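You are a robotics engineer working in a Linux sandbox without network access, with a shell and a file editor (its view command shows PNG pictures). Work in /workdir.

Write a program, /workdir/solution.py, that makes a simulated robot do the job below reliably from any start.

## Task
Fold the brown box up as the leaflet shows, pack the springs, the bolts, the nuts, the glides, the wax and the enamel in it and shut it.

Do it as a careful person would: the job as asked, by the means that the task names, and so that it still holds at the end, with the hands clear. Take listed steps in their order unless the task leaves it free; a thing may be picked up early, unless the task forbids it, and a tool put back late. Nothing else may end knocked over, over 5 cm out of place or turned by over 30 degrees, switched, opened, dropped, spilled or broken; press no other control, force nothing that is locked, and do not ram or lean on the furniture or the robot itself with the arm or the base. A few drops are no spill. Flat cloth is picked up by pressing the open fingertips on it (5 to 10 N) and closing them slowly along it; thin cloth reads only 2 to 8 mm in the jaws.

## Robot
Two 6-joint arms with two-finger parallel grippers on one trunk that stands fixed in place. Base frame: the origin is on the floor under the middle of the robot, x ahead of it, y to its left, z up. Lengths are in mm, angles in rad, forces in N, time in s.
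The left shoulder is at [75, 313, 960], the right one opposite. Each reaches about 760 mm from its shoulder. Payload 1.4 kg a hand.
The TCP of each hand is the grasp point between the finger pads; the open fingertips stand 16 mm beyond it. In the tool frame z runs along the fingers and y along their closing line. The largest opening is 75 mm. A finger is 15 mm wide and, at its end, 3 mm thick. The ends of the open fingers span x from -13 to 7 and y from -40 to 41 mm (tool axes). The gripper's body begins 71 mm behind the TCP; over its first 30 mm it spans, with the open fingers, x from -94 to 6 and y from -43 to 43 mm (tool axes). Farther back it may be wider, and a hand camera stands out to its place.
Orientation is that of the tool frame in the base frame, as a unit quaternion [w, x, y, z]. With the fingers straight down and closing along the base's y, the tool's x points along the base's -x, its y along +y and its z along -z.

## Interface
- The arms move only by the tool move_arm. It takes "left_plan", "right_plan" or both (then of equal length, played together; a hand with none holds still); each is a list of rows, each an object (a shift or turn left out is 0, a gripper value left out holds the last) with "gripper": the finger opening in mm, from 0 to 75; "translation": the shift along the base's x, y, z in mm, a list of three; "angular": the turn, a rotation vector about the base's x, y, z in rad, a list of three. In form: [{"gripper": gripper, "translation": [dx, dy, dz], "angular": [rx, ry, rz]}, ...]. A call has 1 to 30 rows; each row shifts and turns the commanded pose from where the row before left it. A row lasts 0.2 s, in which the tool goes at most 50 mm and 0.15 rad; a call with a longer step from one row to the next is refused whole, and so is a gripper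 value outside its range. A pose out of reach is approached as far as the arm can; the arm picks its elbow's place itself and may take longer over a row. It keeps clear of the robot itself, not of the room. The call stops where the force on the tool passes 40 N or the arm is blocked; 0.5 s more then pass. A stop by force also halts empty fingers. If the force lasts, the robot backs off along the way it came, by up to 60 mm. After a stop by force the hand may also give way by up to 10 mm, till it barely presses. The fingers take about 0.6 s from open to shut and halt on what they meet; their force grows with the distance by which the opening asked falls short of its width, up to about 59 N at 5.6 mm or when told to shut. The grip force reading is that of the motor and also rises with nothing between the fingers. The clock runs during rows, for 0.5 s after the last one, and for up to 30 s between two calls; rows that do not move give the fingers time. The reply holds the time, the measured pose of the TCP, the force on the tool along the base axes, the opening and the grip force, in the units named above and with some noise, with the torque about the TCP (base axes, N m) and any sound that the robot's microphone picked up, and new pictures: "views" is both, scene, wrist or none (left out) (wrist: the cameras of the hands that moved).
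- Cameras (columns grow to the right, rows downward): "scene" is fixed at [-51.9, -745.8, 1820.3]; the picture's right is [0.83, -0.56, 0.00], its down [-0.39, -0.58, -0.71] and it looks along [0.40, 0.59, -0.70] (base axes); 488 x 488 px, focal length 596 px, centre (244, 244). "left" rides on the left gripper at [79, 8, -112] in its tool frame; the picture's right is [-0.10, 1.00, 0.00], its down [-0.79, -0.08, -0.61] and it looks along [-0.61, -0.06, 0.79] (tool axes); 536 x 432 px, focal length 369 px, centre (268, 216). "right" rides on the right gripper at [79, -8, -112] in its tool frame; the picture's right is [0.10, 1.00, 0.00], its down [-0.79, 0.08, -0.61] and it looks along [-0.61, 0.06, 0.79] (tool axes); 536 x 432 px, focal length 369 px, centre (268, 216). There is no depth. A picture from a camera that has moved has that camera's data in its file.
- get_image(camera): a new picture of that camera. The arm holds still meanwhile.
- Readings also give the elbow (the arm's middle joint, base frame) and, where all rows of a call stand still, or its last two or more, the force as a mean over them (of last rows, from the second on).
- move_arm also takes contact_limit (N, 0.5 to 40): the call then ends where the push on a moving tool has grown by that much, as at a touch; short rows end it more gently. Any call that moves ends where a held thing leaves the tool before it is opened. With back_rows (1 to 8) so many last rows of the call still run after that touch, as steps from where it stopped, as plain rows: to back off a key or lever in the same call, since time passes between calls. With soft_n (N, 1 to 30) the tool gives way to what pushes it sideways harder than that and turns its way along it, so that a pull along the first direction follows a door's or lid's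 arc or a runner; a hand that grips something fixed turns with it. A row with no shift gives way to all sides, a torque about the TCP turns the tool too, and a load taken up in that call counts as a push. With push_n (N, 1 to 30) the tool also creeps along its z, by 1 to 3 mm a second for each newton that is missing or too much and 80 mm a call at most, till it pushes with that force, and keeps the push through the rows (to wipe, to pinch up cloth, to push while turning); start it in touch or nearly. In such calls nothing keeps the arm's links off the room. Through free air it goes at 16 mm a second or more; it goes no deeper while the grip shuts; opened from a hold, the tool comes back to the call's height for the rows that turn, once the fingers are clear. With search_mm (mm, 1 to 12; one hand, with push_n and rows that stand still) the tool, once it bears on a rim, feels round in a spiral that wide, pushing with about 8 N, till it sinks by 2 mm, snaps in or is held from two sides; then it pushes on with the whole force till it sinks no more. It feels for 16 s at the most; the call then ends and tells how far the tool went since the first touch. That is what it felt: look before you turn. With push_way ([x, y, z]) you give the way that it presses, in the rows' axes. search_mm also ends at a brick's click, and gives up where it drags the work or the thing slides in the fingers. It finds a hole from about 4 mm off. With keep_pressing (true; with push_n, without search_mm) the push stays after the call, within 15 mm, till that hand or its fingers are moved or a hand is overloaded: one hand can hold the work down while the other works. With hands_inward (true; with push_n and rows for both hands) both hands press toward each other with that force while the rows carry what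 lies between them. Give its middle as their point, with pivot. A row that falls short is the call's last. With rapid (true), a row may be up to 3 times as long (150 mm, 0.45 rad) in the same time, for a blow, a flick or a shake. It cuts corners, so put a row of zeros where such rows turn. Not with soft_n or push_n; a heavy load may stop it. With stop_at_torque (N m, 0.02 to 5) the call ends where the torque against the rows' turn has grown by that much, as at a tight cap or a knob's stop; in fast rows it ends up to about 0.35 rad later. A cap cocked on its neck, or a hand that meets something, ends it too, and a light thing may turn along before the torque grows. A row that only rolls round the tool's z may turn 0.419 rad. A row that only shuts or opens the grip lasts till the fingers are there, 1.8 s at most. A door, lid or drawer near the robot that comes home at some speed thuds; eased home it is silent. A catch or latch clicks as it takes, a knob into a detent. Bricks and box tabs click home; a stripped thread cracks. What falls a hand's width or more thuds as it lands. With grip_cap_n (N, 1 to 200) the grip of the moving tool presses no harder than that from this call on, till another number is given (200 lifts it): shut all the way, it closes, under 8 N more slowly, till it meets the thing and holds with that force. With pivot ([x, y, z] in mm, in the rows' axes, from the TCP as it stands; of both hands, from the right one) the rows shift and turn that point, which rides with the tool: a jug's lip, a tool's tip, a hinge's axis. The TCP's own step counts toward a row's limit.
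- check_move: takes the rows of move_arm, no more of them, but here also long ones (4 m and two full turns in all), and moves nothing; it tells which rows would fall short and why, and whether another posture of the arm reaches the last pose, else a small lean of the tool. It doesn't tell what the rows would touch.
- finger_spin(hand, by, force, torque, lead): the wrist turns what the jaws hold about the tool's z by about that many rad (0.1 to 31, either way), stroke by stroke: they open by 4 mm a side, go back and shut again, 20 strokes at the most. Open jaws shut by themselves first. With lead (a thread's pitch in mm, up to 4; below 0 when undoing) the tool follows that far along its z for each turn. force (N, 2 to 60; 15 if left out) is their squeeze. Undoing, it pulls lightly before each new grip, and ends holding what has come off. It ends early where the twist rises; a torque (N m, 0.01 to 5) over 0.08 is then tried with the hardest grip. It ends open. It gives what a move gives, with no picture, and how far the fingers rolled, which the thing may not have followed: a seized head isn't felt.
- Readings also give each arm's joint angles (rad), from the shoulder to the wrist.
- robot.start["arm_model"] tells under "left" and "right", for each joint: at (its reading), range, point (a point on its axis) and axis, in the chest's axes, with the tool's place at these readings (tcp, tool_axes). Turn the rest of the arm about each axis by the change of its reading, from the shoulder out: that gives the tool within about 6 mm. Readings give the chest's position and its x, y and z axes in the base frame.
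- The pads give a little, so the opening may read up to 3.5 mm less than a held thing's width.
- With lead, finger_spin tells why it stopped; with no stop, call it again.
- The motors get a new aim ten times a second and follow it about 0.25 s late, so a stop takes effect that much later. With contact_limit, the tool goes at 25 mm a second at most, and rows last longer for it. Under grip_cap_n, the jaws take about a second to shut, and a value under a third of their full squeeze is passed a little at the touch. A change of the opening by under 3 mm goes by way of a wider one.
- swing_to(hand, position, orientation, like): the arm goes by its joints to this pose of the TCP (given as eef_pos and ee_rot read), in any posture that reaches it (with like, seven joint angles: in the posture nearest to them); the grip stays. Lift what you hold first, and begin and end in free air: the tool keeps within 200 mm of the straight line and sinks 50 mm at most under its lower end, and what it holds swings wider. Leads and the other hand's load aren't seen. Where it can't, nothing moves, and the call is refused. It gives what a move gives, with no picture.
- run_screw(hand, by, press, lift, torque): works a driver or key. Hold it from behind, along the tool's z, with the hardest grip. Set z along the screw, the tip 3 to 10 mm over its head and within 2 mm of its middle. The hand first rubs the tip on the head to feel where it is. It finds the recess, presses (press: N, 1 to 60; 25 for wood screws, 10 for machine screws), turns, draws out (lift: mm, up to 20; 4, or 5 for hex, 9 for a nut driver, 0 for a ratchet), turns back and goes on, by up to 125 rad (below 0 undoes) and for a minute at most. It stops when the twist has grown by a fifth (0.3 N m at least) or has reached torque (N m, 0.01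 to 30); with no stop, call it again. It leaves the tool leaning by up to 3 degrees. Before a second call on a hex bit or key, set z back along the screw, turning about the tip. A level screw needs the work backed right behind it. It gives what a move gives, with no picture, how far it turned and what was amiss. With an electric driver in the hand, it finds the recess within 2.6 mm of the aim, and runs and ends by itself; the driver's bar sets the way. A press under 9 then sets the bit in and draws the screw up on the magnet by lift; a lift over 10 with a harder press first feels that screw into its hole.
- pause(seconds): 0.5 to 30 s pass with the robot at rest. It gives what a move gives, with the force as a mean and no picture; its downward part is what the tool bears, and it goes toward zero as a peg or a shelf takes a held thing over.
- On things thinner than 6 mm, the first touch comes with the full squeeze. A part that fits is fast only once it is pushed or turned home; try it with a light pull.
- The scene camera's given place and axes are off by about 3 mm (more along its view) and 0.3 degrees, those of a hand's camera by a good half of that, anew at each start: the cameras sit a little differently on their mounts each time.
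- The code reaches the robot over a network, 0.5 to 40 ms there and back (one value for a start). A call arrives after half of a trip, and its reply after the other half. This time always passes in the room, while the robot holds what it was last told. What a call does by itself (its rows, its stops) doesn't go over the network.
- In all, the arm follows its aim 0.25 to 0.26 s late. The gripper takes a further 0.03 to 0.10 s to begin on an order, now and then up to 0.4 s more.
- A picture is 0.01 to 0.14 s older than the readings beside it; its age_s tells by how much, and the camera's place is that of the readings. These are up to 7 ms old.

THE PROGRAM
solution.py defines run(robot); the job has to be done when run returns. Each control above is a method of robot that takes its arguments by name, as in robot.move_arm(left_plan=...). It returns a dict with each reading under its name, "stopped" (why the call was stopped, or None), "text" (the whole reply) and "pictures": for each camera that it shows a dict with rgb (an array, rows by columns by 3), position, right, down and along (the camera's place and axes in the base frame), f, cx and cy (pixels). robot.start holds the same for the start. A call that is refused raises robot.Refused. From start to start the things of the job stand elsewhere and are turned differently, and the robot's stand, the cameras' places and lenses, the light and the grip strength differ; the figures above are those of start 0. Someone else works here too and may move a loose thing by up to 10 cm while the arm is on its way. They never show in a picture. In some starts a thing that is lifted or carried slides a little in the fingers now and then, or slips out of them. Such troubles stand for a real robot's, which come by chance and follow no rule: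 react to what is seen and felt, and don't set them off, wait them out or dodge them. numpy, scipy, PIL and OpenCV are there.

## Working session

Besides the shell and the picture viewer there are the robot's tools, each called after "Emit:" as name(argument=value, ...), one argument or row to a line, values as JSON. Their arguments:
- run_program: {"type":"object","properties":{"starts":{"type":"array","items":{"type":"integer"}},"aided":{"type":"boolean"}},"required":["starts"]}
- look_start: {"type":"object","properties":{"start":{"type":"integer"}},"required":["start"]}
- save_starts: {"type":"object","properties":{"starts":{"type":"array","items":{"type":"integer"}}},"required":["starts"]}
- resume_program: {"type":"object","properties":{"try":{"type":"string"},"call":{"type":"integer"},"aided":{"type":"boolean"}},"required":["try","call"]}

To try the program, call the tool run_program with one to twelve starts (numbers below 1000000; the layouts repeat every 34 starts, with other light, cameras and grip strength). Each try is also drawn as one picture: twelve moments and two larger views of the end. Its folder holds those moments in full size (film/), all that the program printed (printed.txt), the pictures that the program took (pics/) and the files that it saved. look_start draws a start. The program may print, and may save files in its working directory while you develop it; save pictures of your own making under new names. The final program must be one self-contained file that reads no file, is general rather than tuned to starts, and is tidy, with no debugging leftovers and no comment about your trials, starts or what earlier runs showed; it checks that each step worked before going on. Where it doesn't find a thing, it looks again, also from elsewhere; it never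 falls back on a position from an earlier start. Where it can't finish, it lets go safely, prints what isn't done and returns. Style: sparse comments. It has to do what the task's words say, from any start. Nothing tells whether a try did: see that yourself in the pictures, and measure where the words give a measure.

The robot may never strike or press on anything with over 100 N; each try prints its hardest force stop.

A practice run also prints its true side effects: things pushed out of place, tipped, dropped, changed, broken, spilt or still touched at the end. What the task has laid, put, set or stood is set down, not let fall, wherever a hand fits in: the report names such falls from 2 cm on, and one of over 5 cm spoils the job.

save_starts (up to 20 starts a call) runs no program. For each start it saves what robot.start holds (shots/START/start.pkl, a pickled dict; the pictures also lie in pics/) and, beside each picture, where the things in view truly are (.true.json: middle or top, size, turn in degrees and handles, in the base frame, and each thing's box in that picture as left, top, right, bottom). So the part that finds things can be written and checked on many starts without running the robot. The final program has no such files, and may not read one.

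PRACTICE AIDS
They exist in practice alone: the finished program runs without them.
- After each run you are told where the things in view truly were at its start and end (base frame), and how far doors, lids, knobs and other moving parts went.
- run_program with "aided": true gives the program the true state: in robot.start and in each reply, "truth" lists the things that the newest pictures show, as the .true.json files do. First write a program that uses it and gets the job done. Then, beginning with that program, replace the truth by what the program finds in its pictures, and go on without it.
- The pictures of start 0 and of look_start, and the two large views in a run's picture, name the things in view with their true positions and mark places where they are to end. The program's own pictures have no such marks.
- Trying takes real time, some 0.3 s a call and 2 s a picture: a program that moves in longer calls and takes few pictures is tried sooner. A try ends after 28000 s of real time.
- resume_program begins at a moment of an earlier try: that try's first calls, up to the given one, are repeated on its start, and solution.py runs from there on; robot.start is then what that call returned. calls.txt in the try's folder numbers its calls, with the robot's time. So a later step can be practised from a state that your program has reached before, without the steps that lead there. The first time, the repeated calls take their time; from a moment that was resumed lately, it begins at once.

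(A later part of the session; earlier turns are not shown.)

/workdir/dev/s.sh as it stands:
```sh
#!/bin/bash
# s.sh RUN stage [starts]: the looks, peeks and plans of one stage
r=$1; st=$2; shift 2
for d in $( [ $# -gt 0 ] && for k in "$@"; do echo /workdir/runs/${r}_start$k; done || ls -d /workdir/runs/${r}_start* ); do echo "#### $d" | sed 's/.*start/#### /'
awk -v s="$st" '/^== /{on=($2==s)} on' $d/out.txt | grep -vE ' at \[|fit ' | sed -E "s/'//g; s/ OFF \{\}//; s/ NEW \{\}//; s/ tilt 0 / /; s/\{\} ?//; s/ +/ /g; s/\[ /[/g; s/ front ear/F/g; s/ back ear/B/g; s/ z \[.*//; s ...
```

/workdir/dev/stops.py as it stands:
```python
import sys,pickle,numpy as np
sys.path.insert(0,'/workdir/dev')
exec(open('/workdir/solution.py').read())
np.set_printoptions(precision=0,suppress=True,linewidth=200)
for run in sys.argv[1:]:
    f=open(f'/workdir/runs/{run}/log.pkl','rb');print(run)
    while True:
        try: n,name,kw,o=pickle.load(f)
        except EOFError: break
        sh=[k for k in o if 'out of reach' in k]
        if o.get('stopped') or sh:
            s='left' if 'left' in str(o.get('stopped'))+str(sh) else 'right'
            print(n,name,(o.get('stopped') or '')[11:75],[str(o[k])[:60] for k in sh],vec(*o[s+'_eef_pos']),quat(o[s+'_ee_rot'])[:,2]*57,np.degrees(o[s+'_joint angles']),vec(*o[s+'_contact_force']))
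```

```bash
cd /workdir/dev; ./s.sh 055 ears | grep -vE 'HEARD' | sed -E 's/look ([0-9]+) ([0-9.]+) err [^{O]*/L /; s/OFF \{.*\} NEW/NEW/; s/OFF.*//; s/ (left|right) room/\1/' | awk '/####/{printf "\n%s",$0;next} /plan/{printf "\n"} {sub(/^[0-9]+ /,""); sub(/^ plan /,""); printf "%s | ",$0}' | cut -c1-230
```

```text
#### 1== ears 140 461 | 
farFleft 11.8 | L {farF: -39/-39.2 s8} NEW {farB: -40.9} | peek farF {far: 92.1, farF: 150.2} | L {farF: 89/89.7 s6} NEW {far: 89.5} | 
nearBright 14.0 | L {nearB: -13/-13.3 s4}  | peek nearB {near: 84.4, nearB: 145.1} | L {nearB: 86/86.5 s6} NEW {near: 83.2} | 
nearFleft 15.0 | L {nearF: -13/-13.3 s3}  | peek nearF {nearF: 147.2} | L {nearF: 86/87.9 s5}  | 
farBright 12.3 | L {farB: -1/-40.8 s1} | peek farB {farB: -41.3} | L {farB: 89/-41.3 s-1} | 
seat near (np.float64(13.905579534017827), 15, np.float64(1.0944204659821726), left) | L  | peek near {near: 92.0} | L {near: 89/88.0 s10}  | 
#### 11== ears 128 425 | 
farFleft 11.6 | L {farF: -1/-42.9 s-0} NEW {farB: -42.9} | peek farF {farF: -42.9} | L {farF: 90/-42.9 s0}  | 
nearBright 11.5 | L {nearB: 0/-38.3 s1}  |  STOP stopped in row 3 (right hand): the force on the tool passed its limit [] |  STOP stopped in row 30 (right hand): the force on the tool passed its limit [] | nearB: a hand was stoppe
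nearBright 7.1 | L {nearB: -38/-38.8 s1}  | peek nearB {near: 87.4, nearB: 150.0} | L {nearB: 90/89.6 s4}  | 
nearFleft 12.8 | L {nearF: -37/-38.7 s5}  | peek nearF {near: 91.6, nearF: 152.7} | L {nearF: 92/91.3 s6} NEW {near: 91.6} | 
farBright 8.9 | L {farB: -2/-42.7 s0} NEW {near: 87.0} | peek farB {farB: -42.7} | L {farB: 89/-42.7 s-1}  | 
seat near (np.float64(14.08929204185965), 15, np.float64(0.9107079581403497), left) | L  | peek near {near: 92.0} | L {near: 94/91.9 s8}  | 
#### 14== ears 131 429 | 
farFleft 11.1 | L {farF: 2/-38.8 s1}  | peek farF {farF: -38.8} | L {farF: -32/-38.8 s3}  | 
farFleft 10.2 | L {farF: -40/-38.8 s6}  | peek farF {farF: 149.2} | L {farF: 89/89.1 s6} NEW {far: 90.1} | 
nearBright 14.6 | L {nearB: 1/-27.8 s0}  |  STOP stopped in row 7 (right hand): the force on the tool passed its limit [] | nearB: a hand was stopped | L {nearB: 4/3.1 s5}  | 
nearBright 14.9 | L {nearB: -0/3.1 s3}  |  STOP stopped in row 6 (right hand): the force on the tool passed its limit [] | nearB: a hand was stopped | L {nearB: 3/3.1 s6}  | 
nearBright 13.7 | L {nearB: 0/3.1 s3}  |  STOP stopped in row 3 (right hand): the force on the tool passed its limit [] | nearB: a hand was stopped | L {nearB: 16/15.5 s5}  | !! ears the nearB does not stay in | 
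#### 17== ears 144 453 | 
farFleft 15.0 | L {farF: -12/-13.4 s7}  | peek farF {farF: 145.0} | L {farF: 87/86.5 s9}  | 
nearBright 10.9 | L {nearB: 0/-39.3 s-0} NEW {far: 83.8} |  STOP stopped in row 29 (right hand): the arm was blocked (hand on something [] | nearB: a hand was stopped | L {nearB: -28/-26.3 s3} NEW {near: 82.9, farB: -13.3} | 
nearBright 10.7 | L {nearB: -28/-26.2 s0}  | peek nearB {near: 90.2, nearB: 151.0} | L {nearB: 89/90.2 s4} NEW {near: 89.0} | 
nearFleft 14.7 | L {nearF: -1/-39.6 s0} | peek nearF {nearF: 150.0} | L {nearF: 90/89.7 s5} | 
farBright 15.0 | L {farB: -13/-13.2 s7} | peek farB {far: 86.4, farB: 148.7} | L {farB: 86/88.8 s7} | 
seat far (np.float64(13.55323714366313), 15, np.float64(1.4467628563368702), left) | L  | peek far {far: 92.0} | L {far: 89/88.1 s10} | 
#### 18== ears 147 474 | 
farFleft 12.5 | L {farF: 1/-33.7 s1}  | peek farF {far: 81.8, farF: -31.7} | L {farF: 91/-31.7 s1} NEW {far: 81.8} | 
nearBright 13.0 | L {nearB: -1/-34.9 s1}  | peek nearB {near: 88.9, nearB: 143.2} | L {nearB: 86/85.4 s3} NEW {near: 87.8} | 
nearFleft 14.9 | L {nearF: -2/-34.9 s2}  | peek nearF {nearF: 152.7} | L {nearF: 91/91.3 s4}  | 
farBleft 0.5 | L {farB: -34/-33.4 s4} NEW {near: 66.8} |  REACH left [70.1 -123.1 51.6] [30.8 53.8 76.6 27.1 104.3 118.6] -0.01 |  REACH left [55.6 -115.4 49.7] [30.6 48.7 85.6 23.2 104.3 118.5] -0.01 | peek farB {far: 92.8, farB:
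farBleft 1.8 | L {farB: -3/-2.6 s3} NEW {near: 62.9} | farB: the arms would meet | !! ears the arms would meet | 
#### 19== ears 149 476 | 
farFleft 10.6 | L {farF: -38/-39.0 s7}  | peek farF {far: 91.8, farF: 144.7} | L {farF: 86/86.3 s7} NEW {far: 90.2} | 
nearBright 15.0 | L {nearB: -9/-11.6 s3} NEW {nearF: -11.6} | peek nearB {near: 83.7, nearB: 139.7} | L {nearB: 83/83.1 s4} NEW {near: 83.5} | 
nearFleft 15.0 | L {nearF: -11/-11.6 s3}  | peek nearF {near: 86.3, nearF: 150.6} | L {nearF: 90/89.9 s4}  | 
farBright 11.5 | L {farB: -1/-38.8 s1} | peek farB {farB: -39.4} | L {farB: -40/-39.4 s1} | 
farBright 9.2 | L {farB: -39/-39.4 s5} | peek farB {farB: 155.1} | L {farB: 93/92.8 s5} | 
seat near (np.float64(13.998661951794972), 15, np.float64(1.001338048205028), left) | L  | peek near {near: 92.0, nearF: 93.1} | L {near: 87/87.3 s8} | 
#### 2== ears 182 573 | 
farFleft 11.0 | L {farF: -0/-40.8 s1} NEW {nearB: -32.5} | peek farF {farF: -40.8} | L {farF: 82/-40.8 s-1}  | 
nearBright 15.0 | L {nearB: -17/-32.4 s2}  | peek nearB {near: 87.0, nearB: 147.7} | L {nearB: 88/88.2 s4} NEW {near: 86.5} | 
nearFleft 14.9 | L {nearF: -1/-32.4 s1}  | peek nearF {near: 89.3, nearF: 152.8} | L {nearF: 91/91.4 s4}  | 
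farBright 10.0 | L {farB: -3/-40.6 s1}  | peek farB {farB: -40.6} | L {farB: -1/-40.6 s2}  | 
farBright 9.3 | L {farB: -3/-40.6 s0}  | peek farB {far: 92.0, farB: -41.2} | L {farB: -1/-41.2 s2}  | 
farBright 6.9 | L {farB: -2/-41.2 s0}  | peek farB {far: 91.5, farB: -41.2} | L {farB: -40/-41.2 s1} NEW {far: 91.5} | !! ears the farB does not stay in | 
#### 3
#### 6== ears 143 469 | 
farFleft 10.4 | L {farF: 1/-41.9 s2}  | peek farF {farF: -41.9} | L {farF: 90/-41.9 s1}  | 
nearBright 14.9 | L {nearB: -27/-28.7 s3}  | peek nearB {near: 119.3, front: 2.5, back: -11.3, nearB: 22.6} | L {nearB: 2/2.6 s1}  | 
nearBright 15.0 | L {nearB: 3/2.6 s1}  | peek nearB {near: 87.5, nearB: 142.1} | L {nearB: 85/84.7 s3} NEW {near: 86.7} | 
nearFleft 14.9 | L {nearF: -1/-28.6 s3}  | peek nearF {near: 90.1, nearF: 152.2} | L {nearF: 91/90.9 s4}  | 
farBright 10.0 | L {farB: -2/-41.7 s1}  | peek farB {farB: -41.7} | L {farB: -1/-41.7 s1}  | 
farBright 9.0 | L {farB: -1/-41.7 s1}  | peek farB {farB: -41.7} | L {farB: -1/-41.7 s1}  | 
farBright 9.5 | L {farB: -0/-41.7 s-0}  | peek farB {far: 84.8, farB: -41.9} | L {farB: -3/-41.9 s1} NEW {far: 84.8} | !! ears the farB does not stay in | 
#### 7
#### 8== ears 148 509 | 
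farFleft 14.5 | L {farF: -15/-14.8 s9} NEW {farB: -18.5} | peek farF {farF: 147.5} | L {farF: 88/88.1 s5}  | 
nearBright 12.8 | L {nearB: -15/-32.3 s1} NEW {far: 83.2} | peek nearB {near: 88.5, nearB: 147.2} | L {nearB: 87/87.9 s6} NEW {near: 86.8} | 
nearFleft 15.0 | L {nearF: -1/-32.3 s1} | peek nearF {nearF: 149.2} | L {nearF: 89/88.8 s3} | 
farBright 12.6 | L {farB: -20/-18.3 s6} | peek farB {far: 85.6, farB: 145.2} | L {farB: 86/86.7 s7} | 
seat far (np.float64(14.225829184168793), 15, np.float64(0.7741708158312074), left) | L  | peek far {far: 92.0, farF: 85.3} | L {far: 89/89.4 s9} | 
#### 9== ears 227 751 | 
farFleft 8.0 | L {farF: -38/-39.7 s5} NEW {nearB: -30.9} | peek farF {far: 136.4, inner: 2.2, farF: -6.6} | L {farF: 1/0.1 s5} NEW {far: 136.4} | 
farFleft 10.5 | L {farF: -0/0.1 s8} NEW {far: 94.2} | peek farF {farF: 152.6} | L {farF: 92/92.3 s8} NEW {far: 88.3} | 
nearBright 12.4 | L {nearB: -1/-30.8 s0}  | peek nearB {near: 88.7, nearB: 146.8} | L {nearB: 87/87.6 s3} NEW {near: 87.4} | 
nearFleft 15.0 | L {nearF: -28/-28.8 s6}  | peek nearF {near: 89.5, nearF: 152.3} | L {nearF: 91/90.8 s7}  | 
farBright 12.9 | L {farB: -1/-39.1 s2} | peek farB {farB: -39.5} | L {farB: -1/-39.5 s2} | 
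farBright 11.7 | L {farB: -1/-39.5 s2} | peek farB {farB: -40.1} | L {farB: -1/-40.1 s2} | 
farBright 8.7 | L {farB: -1/-40.1 s2} | peek farB {farB: -40.1} | L {farB: 89/-40.1 s-0} | 
```

```bash
cd /workdir/runs; for k in 9 6 14 11; do echo "## $k"; awk '/^== /{on=($2=="ears")} on' 055_start$k/out.txt | sed -E "s/'//g; s/ +/ /g; s/ OFF .*//" | grep -E 'plan|pre|over|STOP|peek' | head -$([ $k = 9 ] && echo 8 || echo 16) | cut -c1-200; done
```

```text
## 9
 plan far front ear left room 8.0 z [ 28.5 -0. -49.4] x [-0. -1. -0.] contact 22.973886445612038 8.336951625325867 hold [-40. -40. 3.] [ 5.7 26.2 -50.3] [-0.7 0.7 0.3]
236 pre l at [138.2 122.6 49.7] err [-1. -1.4 0.7] [-0.1 0.1 0. ] push [ 0.7 -0. -1. ]
238 over l at [85.8 53.7 23.7] err [18.8 0.5 13.9] [-0.2 -4.6 1.7] push [-2.2 -1.5 -0.5]
240 peek far front ear {far: 136.4, inner: 2.2, far front ear: -6.6}
 plan far front ear left room 10.5 z [ 10.4 -10.4 -55.1] x [-0. -1. 0.2] contact 25.6671523688958 11.322677309453269 hold [ 0. -40. 3.] [ 4.1 14.2 -55.1] [-0.6 0.8 0.1]
252 pre l at [112.6 147. 42.3] err [-2.3 -1.1 -2.1] [ 0.2 0.4 -0. ] push [-0.5 0.8 2. ]
254 over l at [77.9 46.1 15.1] err [ 7.6 -4.8 2.9] [-0.5 -1.4 0.1] push [-0.2 0.9 2.4]
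256 peek far front ear {far front ear: 152.6}
## 6
 plan far front ear left room 10.4 z [ 10.4 -10.4 -55.1] x [-0. -1. 0.2] contact 25.941479233448263 11.270135117999772 hold [ 0. -40. 3.] [ 26.3 4.9 -50.3] [-0.6 0.7 -0.3]
150 pre l at [111.4 146.6 41.3] err [-1.6 -1. -1.6] [0.1 0.7 0.2] push [-0.2 0.6 1.9]
152 over l at [73.7 50.9 16. ] err [ 6.2 -2.5 4.7] [-0.5 -1.1 0.1] push [ 0.9 -0.9 -1. ]
154 peek far front ear {far front ear: -41.9}
 plan near back ear right room 14.9 z [ 0. 14.8 -55.1] x [-1. 0. 0.] contact 29.237459811598015 12.608877433097405 hold [ 0. 40. 3.] [ 9.6 -11.2 -55.1] [-0.9 0.2 -0.2]
169 pre r at [-129.9 -122.9 48.7] err [-1.4 -1.6 -3. ] [-0.2 0. -0.2] push [-0.3 -1.4 3.8]
171 over r at [ -91.2 -122.2 31.4] err [-20.3 -65.5 18.2] [-14.8 4.1 0.8] push [ -3.6 18.6 -22.5]
173 peek near back ear {near: 119.3, front: 2.5, back: -11.3, near back ear: 22.6}
 plan near back ear right room 15.0 z [ 0. 14.8 -55.1] x [-0.9 0.5 0.1] contact 32.67209231909381 15.260938285382423 hold [ 0. 40. 3.] [ 9.7 -11.1 -55.1] [-1. 0.2 -0.2]
183 pre r at [-116.5 -147.8 43.4] err [-2.1 -2.2 -0.2] [-0.6 0.4 -0.2] push [ 0.2 0.7 -0.4]
185 over r at [-79.1 -53.1 14.2] err [-7.4 -1.6 -0.4] [-0.3 1.1 0.1] push [-0.3 0.1 0.9]
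187 peek near back ear {near: 87.5, near back ear: 142.1}
 plan near front ear left room 14.9 z [ 0. -14.8 -55.1] x [-1. 0. -0.] contact 31.32008000852791 14.156400508193173 hold [ 0. -40. 3.] [ 18.1 19.7 -50.3] [-0.9 0. -0.3]
202 pre l at [-114.7 132.9 52.8] err [1.2 1.7 1.5] [ 0.2 -0.2 0.3] push [ 0.1 -1.8 -4.9]
204 over l at [-78.7 54.4 17. ] err [-7. -2.3 1.7] [-0.4 1.1 0.4] push [-0.6 -0.2 0.1]
206 peek near front ear {near: 90.1, near front ear: 152.2}
## 14
 plan far front ear left room 11.1 z [ 10.4 -10.4 -55.1] x [-0. -1. 0.2] contact 26.883333648728197 11.94992979467034 hold [ 0. -40. 3.] [ 18.8 19.1 -50.3] [-0.7 0.7 0. ]
138 pre l at [108.5 145.9 40. ] err [-3.7 -2.1 -2.9] [-0.2 0.5 -0. ] push [-0.9 1.2 2.7]
140 over l at [67.8 49. 12.7] err [ 0.3 -4.4 1.5] [-0.8 -0.8 0. ] push [-0.5 1. 1.9]
142 peek far front ear {far front ear: -38.8}
 plan far front ear left room 10.2 z [ 10.4 -10.4 -55.1] x [-0. -1. 0.2] contact 25.162721582266215 10.985562164121959 hold [ 0. -40. 3.] [ 18.8 19.1 -50.3] [-0.7 0.7 -0. ]
155 pre l at [144. 125.2 45. ] err [-1.5 -0.4 -1.7] [-0.2 0.3 0.1] push [-0.3 0.4 1.2]
157 over l at [71.1 48.2 10.8] err [ 1. -2.7 -0.6] [-0.7 -0.7 0.3] push [-0.4 1.1 2.5]
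159 peek far front ear {far front ear: 149.2}
 plan near back ear right room 14.6 z [ 0. 14.8 -55.1] x [-1. 0. 0.] contact 28.458993622198392 12.034463834841034 hold [ 0. 40. 3.] [ 25.6 -7.6 -50.3] [-0.8 -0.5 -0.3]
173 pre r at [-121.7 -144.7 48.4] err [-8. -5.2 0.5] [-0.7 1.9 0. ] push [ 1.1 1.3 -3.2]
 STOP stopped in row 7 (right hand): the force on the tool passed its limit []
 plan near back ear right room 14.9 z [ 0. 14.8 -55.1] x [-1. 0. 0.] contact 29.521004567335012 12.87412202356235 hold [ 0. 40. 3.] [ 25.8 -7.1 -50.3] [-0.8 -0.5 -0.3]
192 pre r at [-114.7 -134.4 50.3] err [-2.2 -2.1 -1.6] [-0.2 -0.1 0.1] push [-0.3 -0.6 1.6]
 STOP stopped in row 6 (right hand): the force on the tool passed its limit []
 plan near back ear right room 13.7 z [ 0. 14.8 -55.1] x [-0.9 0.5 0.1] contact 30.326366352872483 12.358748270079076 hold [ 0. 40. 3.] [ 1.2 -14.7 -55.1] [-1. 0.3 -0.1]
210 pre r at [-116.1 -144.2 44.3] err [-0.6 -0.5 -0.6] [-0. -0.2 0.2] push [-0. -0.2 0.8]
## 11
 plan far front ear left room 11.6 z [ 10.4 -10.4 -55.1] x [-0. -1. 0.2] contact 27.60569417804956 12.473041181283193 hold [ 0. -40. 3.] [ 25.9 6.9 -50.3] [-0.7 0.7 -0.3]
138 pre l at [113.1 146.4 43.2] err [-1.6 -0.2 -0.1] [0.4 0.3 0.1] push [-0. -0. 0.9]
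139 over l at [76.1 48.7 16. ] err [ 8.6 -4.7 5.1] [-0.8 -1.3 0. ] push [ 0.5 -0.2 0.1]
141 peek far front ear {far front ear: -42.9}
 plan near back ear right room 11.5 z [ 0. 14.8 -55.1] x [-0.5 0.8 0.2] contact 29.176242931600754 12.034364943140119 hold [ 0. 40. 3.] [ 0. 0. -57.] [-0.9 0.5 0. ]
 STOP stopped in row 3 (right hand): the force on the tool passed its limit []
156 pre r at [-128.5 -150.4 43.2] err [-12.1 -0.4 5.2] [0.8 3.7 0.4] push [-2.2 -8.1 15.4]
 STOP stopped in row 30 (right hand): the force on the tool passed its limit []
 plan near back ear right room 7.1 z [-10.4 10.4 -55.1] x [-0.8 0.5 0.2] contact 34.520120295272775 16.61280021307644 hold [ 0. 40. 3.] [ 0. 0. -57.] [-0.9 -0.3 0. ]
173 pre r at [-139.4 -114.9 48.3] err [-0.8 -0.3 -0.2] [-0.2 -0.2 0.2] push [ 0.2 -0.2 1.5]
175 over r at [-75.7 -49.8 20. ] err [-2.5 1.6 1.6] [0.2 0.1 0.3] push [-0.5 -0. 0.7]
177 peek near back ear {near: 87.4, near back ear: 150.0}
 plan near front ear left room 12.8 z [-10.4 -10.4 -55.1] x [ 0. -1. 0.2] contact 35.306490431623274 18.149020329748012 hold [ 40. -40. 3.] [ 18. 19.8 -50.3] [-0.9 0. -0.3]
189 pre l at [-154.5 127. 36.6] err [-3. -0.5 -1.8] [0.2 0.2 0.1] push [ 1.6 3. 10.8]
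191 over l at [-79.9 53.6 16. ] err [-10.3 0.4 -1.4] [-0.2 1.5 0.2] push [0.5 1.9 4.8]
193 peek near front ear {near: 91.6, near front ear: 152.7}
```

```bash
cd /workdir/runs; c(){ sed -E "s/'//g; s/ +/ /g; s/\[ /[/g; s/ OFF .*//; s/\] \[[^]]*\] push/] push/" | cut -c1-${1:-150}; }; echo '## 9'; awk '/^== /{on=($2=="sides")} on' 055_start9/out.txt | grep -vE 'fit|drag|spot' | sed -n '4,13p;23,32p' | c; echo '## 19 front';  awk '/^== /{on=($2=="front")} on' 055_start19/out.txt | head -48 | c; echo '## 7'; awk '/^== /{on=($2=="sides")} on' 055_start7/out.txt | grep -E 'plan|STOP' | c 200;  awk '/^== /{on=($2=="sides")} on' 055_start7/out.txt | grep -B3 STOP | c 200
```

```text
## 9
 plan far left room 14.0 place 0 z [23.2 0. -52.1] x [0. -1. 0.] hold [-48.4 0. 3. ] [26.2 5.6 -50.3] [-0.7 0.7 -0.3]
48 look 215 0.87 moved [-47. 0.] err [1.9 -0.8] -0.5 tilt 0 {}
53 down l at [159.9 0. 0.5] err [-0.8 0. -2.5] push [-1. 0.7 -1. ]
54 push l at [156.2 -4.4 4.6] err [1.5 -4.4 1.6] push [-9.6 0.8 -2.2]
55 11 l at [153. -3.1 10.3] err [-0.5 -3.1 -2.5] push [-10.3 1.8 3.6]
56 21 l at [115.2 -1.3 6.1] err [-35.4 -1.3 -16.1] push [-2.3 0.7 1.1]
58 look 138 0.72 moved [-47. 1.] err [1.7 -1.5] -0.6 tilt 0 {far: 13/0.0 s11}
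 plan near left room 9.9 place 0 z [-5.4 -23.2 -51.8] x [-0. 0.9 -0.4] hold [48.4 0. 3. ] [10.7 40.3 -38.9] [-0.7 -0.4 -0.6]
68 look 200 0.75 moved [-46. 2.] err [1.6 -0.7] -0.4 tilt 0 {}
73 down l at [-161.8 4.3 1.1] err [-1.1 4.3 -1.9] push [-0. -0.2 -1.4]
93 13 l at [149.3 28.1 12.1] err [-3.8 -1.9 -2.5] push [-10.4 1.5 2.1]
94 22 l at [109.5 29.9 6.7] err [-40.7 -0.1 -16.4] push [-1.6 0.3 -0.5]
96 look 144 0.71 moved [-44. 1.] err [1.4 -1.1] -0.3 tilt 0 {far: 14/0.0 s8}
 plan far left room 10.7 place -30 z [23.2 0. -52.1] x [0. -1. 0.] hold [-48.4 30. 3. ] [34. 8.5 -44.9] [0.1 -1. -0.1]
104 look 173 0.66 moved [-43. 2.] err [1.6 -2.3] -0.3 tilt 0 {}
107 27 now 99 extra [0. 0. 0.] l at [123.3 29.8 12.6] err [-26.3 -0.2 -11.6] push [-1.1 0.2 0.4]
108 112 now 114 extra [3.9 0. 0. ] l at [82.8 32.3 48.6] err [-0. 2.3 -2.6] push [-0.9 0.4 1.4]
109 127 now 126 extra [3.9 -0.3 0. ] l at [79.3 30.8 34.5] err [1.6 0.8 -1.3] push [-0.5 0.2 1. ]
110 139 now 127 extra [3.7 -0.4 1.9] l at [80. 28.6 32.9] err [8.2 -1.4 3.8] push [-0.4 0.1 0.9]
112 140 now 166 extra [2.5 -0.2 -3.8] l at [53.1 38.8 15. ] err [-18.4 8.8 -13.6] push [0.5 -0.4 -1.4]
## 19 front
== front 237 804
 plan front left room 15.0 place 0 z [0. 6. -56.7] x [-1. 0. 0.] hold [0. -43.7 3. ] [6.7 25.9 -50.3] [-0.7 -0.6 -0.4]
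243 look 198 0.71 moved [7. 0.] err [0. 0.9] 0.8 tilt 0 {}
245 down l at [1.7 211.9 2.4] err [1.7 0.1 -0.6] push [0.2 0. -2.5]
246 push l at [6.5 202.6 4.9] err [6.5 -3.2 1.9] push [0.2 -6.2 -5.4]
247 12 l at [3.3 199.6 28.4] err [3.3 -3.4 2.7] push [-0.1 -4.6 -4.6]
248 24 l at [5.6 189.5 50.9] err [5.6 -6.2 3.5] push [0.2 -3. -4.7]
249 36 l at [3.5 165.4 61.4] err [3.5 -18.6 -5.6] push [0.2 0.5 -2.8]
251 look 138 0.64 moved [7. 0.] err [-1.1 2. ] 0.9 tilt 0 {front: 16/4.2 s9}
 plan roll left room 12.2 z [0. -9.9 -56.1] x [-1. 0. 0.] [0. 202. 32.1] hold [-30. -45. 3.] [10.8 10. -55.1] [-0.7 0.7 0. ]
261 look 162 0.74 moved [6. 0.] err [0.5 0.2] 0.9 tilt 0 {}
266 0.50 extra [0. 0. 0.] lift 0.0 l at [0.7 189.1 52.7] err [0.7 -6.7 4.6] push [-0. -1.3 -4.1]
267 1.00 extra [-0.1 1. 0. ] lift 0.0 l at [4.1 181.9 69.1] err [4.1 -5.1 6.4] push [-0.3 -1.6 -4.5]
268 1.50 extra [-0.7 1.8 0. ] lift 0.0 l at [3. 165.4 90.8] err [3. -4.1 8.1] push [-0.1 -1.5 -4. ]
269 2.00 extra [-1.2 2.4 0. ] lift 0.0 l at [-2.2 147.2 104.3] err [-2.2 -0.4 6.4] push [0.1 -1.4 -2.8]
270 2.50 extra [-0.8 2.4 0. ] lift 0.0 l at [-3.4 118.6 94.3] err [-3.4 0.6 1.5] push [0.2 -0.4 -0.8]
271 3.00 extra [-0.3 2.3 0. ] lift 0.0 l at [-1.2 92.3 95.2] err [-1.2 2.1 0. ] push [0.2 -0.8 -1. ]
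272 3.50 extra [-0.2 2. 0. ] lift 0.0 l at [2.7 84.7 96.1] err [2.7 0.5 2.2] push [0. -2. -3.1]
273 4.00 extra [-0.6 2. 0. ] lift 0.0 l at [-2. 77.9 93. ] err [-2. -0.3 1.2] push [-0.1 -1.4 -1.8]
274 4.50 extra [-0.3 2. 0. ] lift 0.0 l at [4.9 72.4 89.4] err [4.9 0.3 1.1] push [0.1 -1.6 -2.1]
275 5.00 extra [-1. 1.9 0. ] lift 0.0 l at [-4.3 67.8 81.9] err [-4.3 1.2 -1.8] push [-0.2 -1.1 -1.4]
276 5.50 extra [-0.4 1.8 0. ] lift 0.0 l at [-0.9 61.3 74.1] err [-0.9 -0.2 -3.6] push [0.3 0.8 -0.1]
277 6.00 extra [-0.2 1.8 0. ] lift 0.0 l at [-0.7 61.6 64.5] err [-0.7 3.8 -6.3] push [0.1 0.3 -0.2]
278 6.25 extra [-0.1 1.2 0. ] lift 0.0 l at [-0.1 59. 61.2] err [-0.1 2.1 -6.4] push [0.1 0.6 0. ]
279 6.50 extra [-0.1 0.9 0. ] lift 0.0 l at [0.7 57.9 58.9] err [0.7 1.8 -5.4] push [0.1 0.1 -0.6]
280 6.75 extra [-0.2 0.6 0. ] lift 0.0 l at [2. 56.7 57. ] err [2. 1. -4.1] push [0. -0.5 -1.3]
281 7.00 extra [-0.5 0.5 0. ] lift 0.0 l at [-2.7 56.9 52.8] err [-2.7 1.4 -4.9] push [0. -0.2 -1. ]
282 7.25 extra [-0.1 0.3 0. ] lift 0.0 l at [-0.2 56.1 49.1] err [-0.2 0.7 -4.6] push [0.3 0. -0.3]
283 7.50 extra [-0.1 0.2 0. ] lift 0.0 l at [2.4 55.1 48.7] err [2.4 -0.6 -1.3] push [0.2 -0.8 -2.5]
284 7.75 extra [-0.4 0.3 0. ] lift 0.0 l at [-0.7 57.4 44.8] err [-0.7 1.1 -2. ] push [0.2 -0.9 -2.7]
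285 8.00 extra [-0.3 0.1 0. ] lift 0.0 l at [-2.8 58.4 40.7] err [-2.8 1.2 -2.9] push [0. -0.3 -1.5]
286 8.25 extra [0.1 -0.1 0. ] lift 0.0 l at [0.1 56.9 38.1] err [0.1 -1.4 -2.7] push [-0.1 0.1 -1.1]
287 8.50 extra [0.1 0.1 0. ] lift 0.0 l at [4.2 56.8 36.7] err [4.2 -2.9 -1.5] push [0.3 -0.3 -1.4]
288 8.75 extra [-0.5 0.6 0. ] lift 0.0 l at [-0.3 59.9 35.7] err [-0.3 -1.3 0. ] push [-0.1 -0.4 -3.1]
289 9.00 extra [-0.5 0.7 0. ] lift 0.0 l at [-2.9 62.2 33. ] err [-2.9 -0.7 -0.3] push [-0.1 0.1 -2.5]
290 9.25 extra [-0.1 0.9 0. ] lift 0.0 l at [-0. 62.7 29.9] err [-0. -1.6 -1.7] push [0.1 0.5 -0.8]
291 9.50 extra [-0.1 1.1 0. ] lift 0.0 l at [-0.5 64.9 29.4] err [-0.5 -0.9 -0.8] push [0. 0.5 -1.2]
292 9.75 extra [0. 1.2 0. ] lift 0.0 l at [1.3 66. 28.9] err [1.3 -1.3 0.2] push [-0. 0.4 -1.9]
293 10.00 extra [-0.2 1.4 0. ] lift 0.0 l at [-0.4 69.4 28.9] err [-0.4 0.5 1.4] push [0.1 0.5 -2.6]
294 peek front {front: 4.3}
296 shut 0.2 l at [-1.8 99.7 53.5] err [-1.8 1.9 -1.5] push [0.1 -0.7 2.4]
297 rolled 0.2 l at [-1.6 99. 53.3] err [-1.6 1.2 -1.7] push [0.3 -0. 2. ]
299 down l at [-0.4 98. 45.2] err [-0.4 0.2 -1.8] push [0.2 0.2 2. ]
300 peek front {front: 4.3}
302 shut 0.0 l at [-2.2 100. 55.9] err [-2.2 2.2 0.9] push [0.2 -0.2 0.3]
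303 rolled 0.0 l at [-0.1 98.4 54.7] err [-0.1 0.6 -0.3] push [0.2 0.2 0.3]
305 down l at [-0.7 98.9 47.4] err [-0.7 1.1 0.4] push [-0.2 0.2 -0.3]
306 peek front {front: 4.3}
## 7
 plan near left room 13.4 place 0 z [-17.2 -11.9 -53. ] x [-0.1 1. -0.2] hold [48.4 -30. 3. ] [-13.2 32.5 -44.9] [-0.1 -0.8 -0.6]
 plan far left room 15.0 place -60 z [5.8 -11.9 -55.4] x [-0. -1. 0.2] hold [-48.4 60. 3. ] [14.4 -3.1 -55.1] [0.2 -1. 0.1]
 plan near left room 7.9 place 0 z [-15.7 0. -54.8] x [0. 1. 0.] hold [48.4 -30. 3. ] [-13.3 32.5 -44.9] [-0.8 -0.6 -0.2]
 STOP stopped in row 2 (left hand): the arm was blocked (hand on something o []
86 153 now 148 extra [3. 0.5 -11.8] l at [-74.2 1.6 20.2] err [-5.9 1.6 0. ] push [5.6 0.5 -13.1]
87 153 now 148 extra [3.9 0.3 -11.8] l at [-74.3 2. 20.1] err [-6. 2. -0.] push [6.4 0.1 -12.9]
88 153 now 149 extra [4.8 0. -11.8] l at [-72.9 1.2 20.3] err [-4.6 1.2 0.2] push [7.3 -0.1 -13.9]
 STOP stopped in row 2 (left hand): the arm was blocked (hand on something o []
```

```bash
cd /workdir/dev; c(){ sed -E "s/'//g; s/ +/ /g; s/\[ /[/g; s/ OFF .*//; s/\] \[[^]]*\] push/] push/" | cut -c1-${1:-150}; };  ./s.sh 055 front | grep -E '####|plan|look.*front:|STOP|: [a-z]|!!|HEARD' | sed -E 's/look ([0-9]+) ([0-9.]+) err [^{O]*/L /; s/ OFF.*//; s/ NEW.*//; s/HEARD [0-9]+ heard//' | awk '/####/{printf "\n%s",$0;next} {sub(/^[0-9]+ /,""); sub(/^ plan /,""); printf " | %s",$0}' | cut -c1-520; echo; grep -A6 STOP ../runs/055_start7/out.txt | cut -c1-200; python3 stops.py 055_start7 055_start17 2>&1 | cut -c1-400 | head
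```

```text
#### 1 | front left room 14.5 place 0 | L {front: 11/9.7 s14} | roll left room 11.7 |  STOP stopped in row 3 (left hand): the held thing left the tool; the comman [] |  STOP stopped in row 3 (left hand): the held thing left the tool; the comman [] |  STOP stopped in row 1 (left hand): the held thing left the tool; the comman [] |   click, click | L
#### 11 | front left room 15.0 place 0 | L {front: 11/9.4 s16} | roll left room 12.5 |  STOP stopped in row 3 (left hand): the held thing left the tool; the comman [] |   click, click | L
#### 14 | front left room 14.4 place 0 | L {front: 11/10.6 s14} | roll left room 14.0 |  STOP stopped in row 3 (left hand): the held thing left the tool; the comman [] |  STOP stopped in row 3 (left hand): the held thing left the tool; the comman [] |  STOP stopped in row 2 (left hand): the held thing left the tool; the comman [] |  STOP stopped in row 2 (left hand): the held thing left the tool; the comman [] |   click, click | L
#### 17 | front left room 15.0 place 0 | L {front: 5/4.5 s16} | L {front: 11/10.3 s9} | roll left room 14.9 |  STOP stopped in row 4 (left hand): the held thing left the tool; the comman [] |   click, click | L
#### 18 | front left room 14.9 place 0 | L {front: 10/8.9 s17} | roll left room 14.9 |  STOP stopped in row 3 (left hand): the held thing left the tool; the comman [] |  STOP stopped in row 3 (left hand): the held thing left the tool; the comman [] |  STOP stopped in row 3 (left hand): the held thing left the tool; the comman [] |   click, click | L
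#### 19 | front left room 15.0 place 0 | L {front: 16/4.2 s9} | roll left room 12.2 | L | L {front: 89/4.3 s0, inner: 95/-0.9 s0} | roll left room 11.9 | L | L {front: 96/4.5 s0, inner: 95/-0.8 s-0} | roll left room 14.5 | L | L {front: 88/4.6 s1, inner: 98/-0.7 s1} | roll left room 13.2 | L | L {front: 94/4.8 s2, inner: 99/-0.7 s0} | roll left room 14.7 | L | L {front: 89/4.9 s1, inner: 97/-0.6 s0} | !! front the front wall does not lock
#### 2 | front left room 15.0 place 0 | L {front: 11/8.9 s13} | roll left room 13.8 |  STOP stopped in row 3 (left hand): the held thing left the tool; the comman [] |   click, click | L
#### 3
#### 6 | front left room 15.0 place 0 | L {front: 11/10.7 s23} | roll left room 14.9 |  STOP stopped in row 2 (left hand): the held thing left the tool; the comman [] |  STOP stopped in row 3 (left hand): the held thing left the tool; the comman [] |   click, click | L
#### 7
#### 8 | front left room 14.6 place 0 | L {front: 11/9.4 s14} | roll left room 14.8 |  STOP stopped in row 3 (left hand): the held thing left the tool; the comman [] |  STOP stopped in row 4 (left hand): the held thing left the tool; the comman [] |  STOP stopped in row 2 (left hand): the held thing left the tool; the comman [] |   click, click | L {near: 90.2, front: 89.5, top: 80.9, inner: 98.2}
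#### 9 | front left room 14.9 place 0 | L {front: 10/9.9 s26} | roll left room 13.4 |   click, click | L

  STOP stopped in row 2 (left hand): the arm was blocked (hand on something o []
near: a hand was stopped
!! sides the arms would meet
Traceback (most recent call last):
  File "solution.py", line 1656, in attempt
    step(name, *args)
    ~~~~^^^^^^^^^^^^^
055_start7
89 move_arm row 2 (left hand): the arm was blocked (hand on something outsid [] [286.  39. 790.] [-18.   1. -54.] [ 48.  47.   0.  86.  60.  78. -42.] [-2. -1.  4.]
055_start17
174 move_arm row 29 (right hand): the arm was blocked (hand on something outs [] [227.  17. 808.] [-28.   2. -50.] [46. 43.  0. 94. 62. 69. 98.] [2. 1. 2.]
311 move_arm row 4 (left hand): the held thing left the tool; the commanded p [] [368. 230. 789.] [  0.  12. -56.] [ 17.  35.   0. 106.  43. 102.  14.] [ 1.  0. -1.]
```

```bash
cd /workdir/dev; ./s.sh 055 wings | grep -E '####|peek|look.*s-?[0-9]|STOP|: [a-z]|!!' | sed -E 's/look ([0-9]+) ([0-9.]+) err [^{O]*/L /; s/ OFF.*//; s/ NEW.*//; s/ wing/W/g; s/peek [a-zW]* /P/' | awk '/####/{printf "\n%s",$0;next} {sub(/^[0-9]+ /,""); printf " | %s",$0}' | tr -d '{}' | cut -c1-620; echo;  ./s.sh 055 lid | grep -E '####|peek|look.*s-?[0-9]|STOP|: [a-z]|!!' | grep -v 'peek end' | sed -E 's/look ([0-9]+) ([0-9.]+) err [^{O]*/L /; s/ OFF.*//; s/ NEW.*//; s/ wing/W/g; s/peek [a-zW]* /P/' | awk '/####/{printf "\n%s",$0;next} {sub(/^[0-9]+ /,""); printf " | %s",$0}' | tr -d '{}' | cut -c1-560
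```

```text
#### 1 | L farW: -1/16.6 s4 | L farW: 25/28.3 s3 | L nearW: 4/12.9 s6 | L nearW: 17/23.4 s6 | L flap: 19/17.4 s4 | PfarW: 168.8 | L farW: 98/101.1 s6 | PnearW: 146.2, nearB: 89.3 | L nearW: 95/95.8 s4 | Pflap: 131.8 | L flap: 81/78.3 s5
#### 11 | L farW: 18/17.8 s5 | L nearW: -1/2.1 s2 | L nearW: 27/19.2 s5 | L flap: 16/16.7 s9 | PfarW: 159.9 | L farW: 94/94.9 s6 | PnearW: 19.5 | L nearW: 21/19.5 s4 | Pflap: 133.2 | L flap: 82/79.0 s4 | PnearW: 160.1 | L nearW: 98/98.1 s4
#### 14 | L farW: 2/0.1 s2 | L farW: 0/0.1 s3 | L farW: 3/0.1 s2 | L nearW: 16/15.3 s5 | L flap: 15/15.1 s8 | L farW: 0/0.1 s5 | L farW: 0/0.1 s3 | L farW: 4/0.1 s6 | L farW: -2/1.6 s2 | L farW: 0/1.2 s3 | L farW: 1/1.7 s1 | PnearW: 160.2 | L nearW: 95/96.0 s2 | Pflap: 134.2 | L flap: 83/79.6 s3 | L farW: 4/0.1 s-0 | L farW: 11/0.1 s-2 |  STOP stopped in row 19 (right hand): the force on the tool passed its limit [] | farW: a hand was stopped | L farW: 1/0.3 s6 | !!Ws the farW does not stay up
#### 17 | L farW: 15/14.2 s3 | L nearW: 20/13.4 s3 | L flap: 14/12.8 s4 | PfarW: 158.7 | L farW: 94/94.5 s5 | PnearW: 146.7 | L nearW: 92/90.7 s5 | Pflap: 125.5 | L flap: 76/74.1 s3
#### 18 | L farW: -1/0.1 s-1 | L farW: 1/0.1 s-1 | L farW: -1/0.1 s-0 | L nearW: 22/0.1 s2 | L flap: 16/13.9 s9 | L farW: 0/0.1 s2 | L farW: 0/0.1 s-0 | L farW: -0/0.1 s0 | L farW: 0/0.1 s-1 | L farW: 8/0.1 s2 | L farW: 1/0.1 s2 | L flap: 21/22.1 s8 | PnearW: 0.3 | L nearW: 9/0.3 s1 | Pflap: 130.4 | L flap: 78/76.3 s3 | L farW: 1/0.1 s1 | L farW: 1/0.1 s2 | L farW: 1/0.1 s-2 | L nearW: 6/0.1 s-2 | L nearW: 25/10.7 s3 | PnearW: 167.1 | L nearW: 100/99.7 s4 | !!Ws the farW does not stay up
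#### 19 | L farW: 12/12.2 s2 | L nearW: 19/15.9 s4 | L flap: 16/15.3 s5 | PfarW: 82.9 | L farW: 83/82.9 s7 | PnearW: 159.8 | L nearW: 96/97.1 s4 | Pflap: 28.0 | L flap: 21/28.0 s6 | PfarW: 89.4 | L farW: 83/82.8 s5 | Pflap: 133.8 | L flap: 82/78.8 s4 | PfarW: 172.0 | L farW: 100/103.6 s7
#### 2 | L farW: 20/15.6 s4 | L nearW: -0/0.1 s3 | L nearW: -1/0.1 s2 | L nearW: -1/0.1 s2 | L flap: 16/14.9 s6 | L nearW: -0/0.1 s1 | L nearW: -1/0.1 s1 | L nearW: -0/0.1 s1 | L nearW: 3/9.0 s3 | L nearW: 16/13.5 s3 | PfarW: 168.3 | L farW: 99/99.6 s5 | PnearW: 58.3 | L nearW: 58/58.3 s4 | L flap: 20/22.0 s3 | PnearW: 159.5 | L nearW: 95/96.2 s4 | Pflap: 138.8 | L flap: 83/83.6 s3
#### 3
#### 6 | L farW: 8/8.7 s1 | L farW: 8/12.8 s1 | L farW: 15/16.5 s0 | L nearW: 15/13.5 s3 | L flap: 13/15.6 s4 | PfarW: 103.4 | L farW: 84/83.7 s6 | PnearW: 157.7 | L nearW: 94/94.5 s5 | Pflap: 132.0 | L flap: 79/78.3 s0 | Pflap: 57.1, farW: 160.5 | L farW: 103/103.5 s6
#### 7
#### 8 | L farW: 25/14.8 s4 | L nearW: -0/16.8 s1 | L nearW: 20/28.7 s3 | L flap: 16/17.8 s4 | PfarW: 162.1 | L farW: 97/97.4 s7 | PnearW: 155.3 | L nearW: 93/93.0 s4 | Pflap: 130.8 | L flap: 82/78.0 s5
#### 9 | farW: the box is not to be made out | !!Ws the box is not to be made out


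#### 1 | Pback: 0.0, lid: 4.1, nearW: 92.8 | L back: 43/0.0 s2, lid: -24/-2.1 s-3 | L lid: 70/69.9 s12, flap: 82/78.7 s6 | L lid: 77/80.7 s9, flap: 83/104.3 s4 | Plid: 84.6, flap: 91.6, nearW: 93.2, nearF: 90.1 | Plid: 94.3, flap: 85.5, nearW: 93.2, nearF: 90.1 | L lid: 91/94.3 s31
#### 11 | Pback: 0.0 | L back: 18/0.0 s1, lid: -6/-1.9 s14 | Pback: 0.0, lid: 0.4, nearW: 93.4 | L back: 19/0.0 s2, lid: -4/-1.6 s15 | L lid: 63/66.5 s10, flap: 79/78.8 s7 | L lid: 71/77.1 s11, flap: 77/108.1 s5 | Plid: 82.2, flap: 91.8, farF: -64.2 | Plid: 94.3, flap: 85.5, farF: -64.2 | L lid: 94/94.2 s25
#### 14 | back: no room for the right hand | L back: -0/0.0 s2, lid: 0/-0.0 s14 | back: no room for the right hand | L back: -0/0.0 s2, lid: 0/-0.0 s14 | back: no room for the right hand | L back: -0/0.0 s2, lid: 0/-0.0 s14 | back: no room for the right hand | L back: -0/0.0 s2, lid: 0/-0.0 s14 | back: no room for the right hand | L back: -0/0.0 s2, lid: 0/-0.0 s14 | !! lid the lid does not stay shut
#### 17 | Pback: 0.0, lid: 3.9, nearW: 87.4 | L back: 2/0.0 s2, lid: -4/-0.1 s12 | Pback: 0.0, lid: 6.1, nearW: 87.7 | L back: 3/0.0 s2, lid: -8/-0.1 s12 | Pback: 0.0, lid: 6.4 | L back: 29/0.0 s2, lid: -10/-0.0 s4 | L lid: 79/-0.0 s8, flap: 82/72.7 s2 | L lid: 78/-0.0 s6, flap: 107/72.7 s2 | Plid: -0.0 | Plid: -0.0 | L lid: 98/-0.0 s4 | L back: 29/0.0 s2, lid: 17/-0.0 s5 | L lid: 81/-0.0 s7, flap: 78/72.7 s2 | L lid: 78/-0.0 s6, flap: 108/72.7 s2 | Plid: -0.0 | Plid: -0.0 | L lid: 90/-0.0 s6 | L back: 53/0.0 s1, lid: -12/-0.0 s4 | L lid: 73/-0.0 s7, fla
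#### 18 | back: no room for the right hand | L back: -1/0.0 s3, lid: 0/-0.0 s17 | back: no room for the right hand | L back: -1/0.0 s3, lid: 0/-0.0 s17 | back: no room for the right hand | L back: -1/0.0 s3, lid: 0/-0.0 s17 | back: no room for the right hand | L back: -1/0.0 s3, lid: 0/-0.0 s17 | back: no room for the right hand | L back: -1/0.0 s3, lid: -0/-0.0 s18 | !! lid the lid does not stay shut
#### 19 | Pfront: 16.0, back: -0.0, lid: 4.9, nearW: 87.5 | L back: 10/-0.0 s1, lid: -14/7.1 s8 | L back: 8/-0.0 s2, lid: -5/0.0 s14 | Pfront: 9.9, back: -0.0, lid: 9.1 | L back: 19/-0.0 s3, lid: -11/7.1 s9 | L back: 18/-0.0 s2, lid: -20/7.1 s12 | L back: 9/-0.0 s4, lid: -10/7.1 s12 | !! lid the lid does not stay shut
#### 2 | Pback: 0.0, lid: 5.8, nearW: 93.5 | L back: 40/0.0 s2, lid: -15/-1.8 s0 |  STOP stopped in row 8 (right hand): the force on the tool passed its limit [] | L lid: 71/70.6 s12, flap: 85/83.9 s7 | L lid: 74/79.6 s9, flap: 116/105.8 s3 | Plid: 82.2, flap: 93.4, nearW: 93.8 | Pback: 90.5, lid: 91.6, flap: 88.7, nearW: 93.8 | L lid: 91/91.7 s24
#### 3
#### 6 | Pback: 0.0, lid: 4.8, nearW: 88.5, farF: -67.4 | L back: 37/0.0 s2, lid: -16/-2.1 s16 | L lid: 62/65.2 s12, flap: 59/63.7 s5 | L lid: 74/75.3 s12, flap: 74/106.8 s4 | Plid: 85.4, flap: 91.4 | Pback: 87.9, lid: 94.2, flap: 85.6 | L lid: 78/94.0 s23 | L lid: 84/94.3 s13, flap: 101/85.4 s7 | L lid: 88/93.4 s11, flap: 73/86.5 s8 | Plid: 92.2 | Pback: 89.3, lid: 92.7 | L lid: 64/92.8 s18 | L lid: 85/94.3 s14, flap: 100/85.4 s7 | L lid: 89/93.2 s12, flap: 73/86.7 s8 | Plid: 91.2 | Pback: 88.9, lid: 93.2 | L lid: 88/93.3 s21
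#### 7
#### 8 | Pback: 0.0, lid: 4.3, farF: 90.9 | L back: 17/0.0 s2, lid: -9/-1.9 s16 | Pback: 0.0, lid: 0.9 | L back: 22/0.0 s2, lid: -9/-1.6 s18 | L lid: 63/65.5 s12, flap: 79/78.2 s7 | L lid: 73/77.8 s8, flap: 78/106.3 s4 | Plid: 82.3, flap: 91.9, nearB: 90.0 | Plid: 94.3, flap: 85.5, nearB: 90.0 | L lid: 93/94.3 s20
#### 9 | back: no room for the right hand | !! lid the box is not to be made out
```

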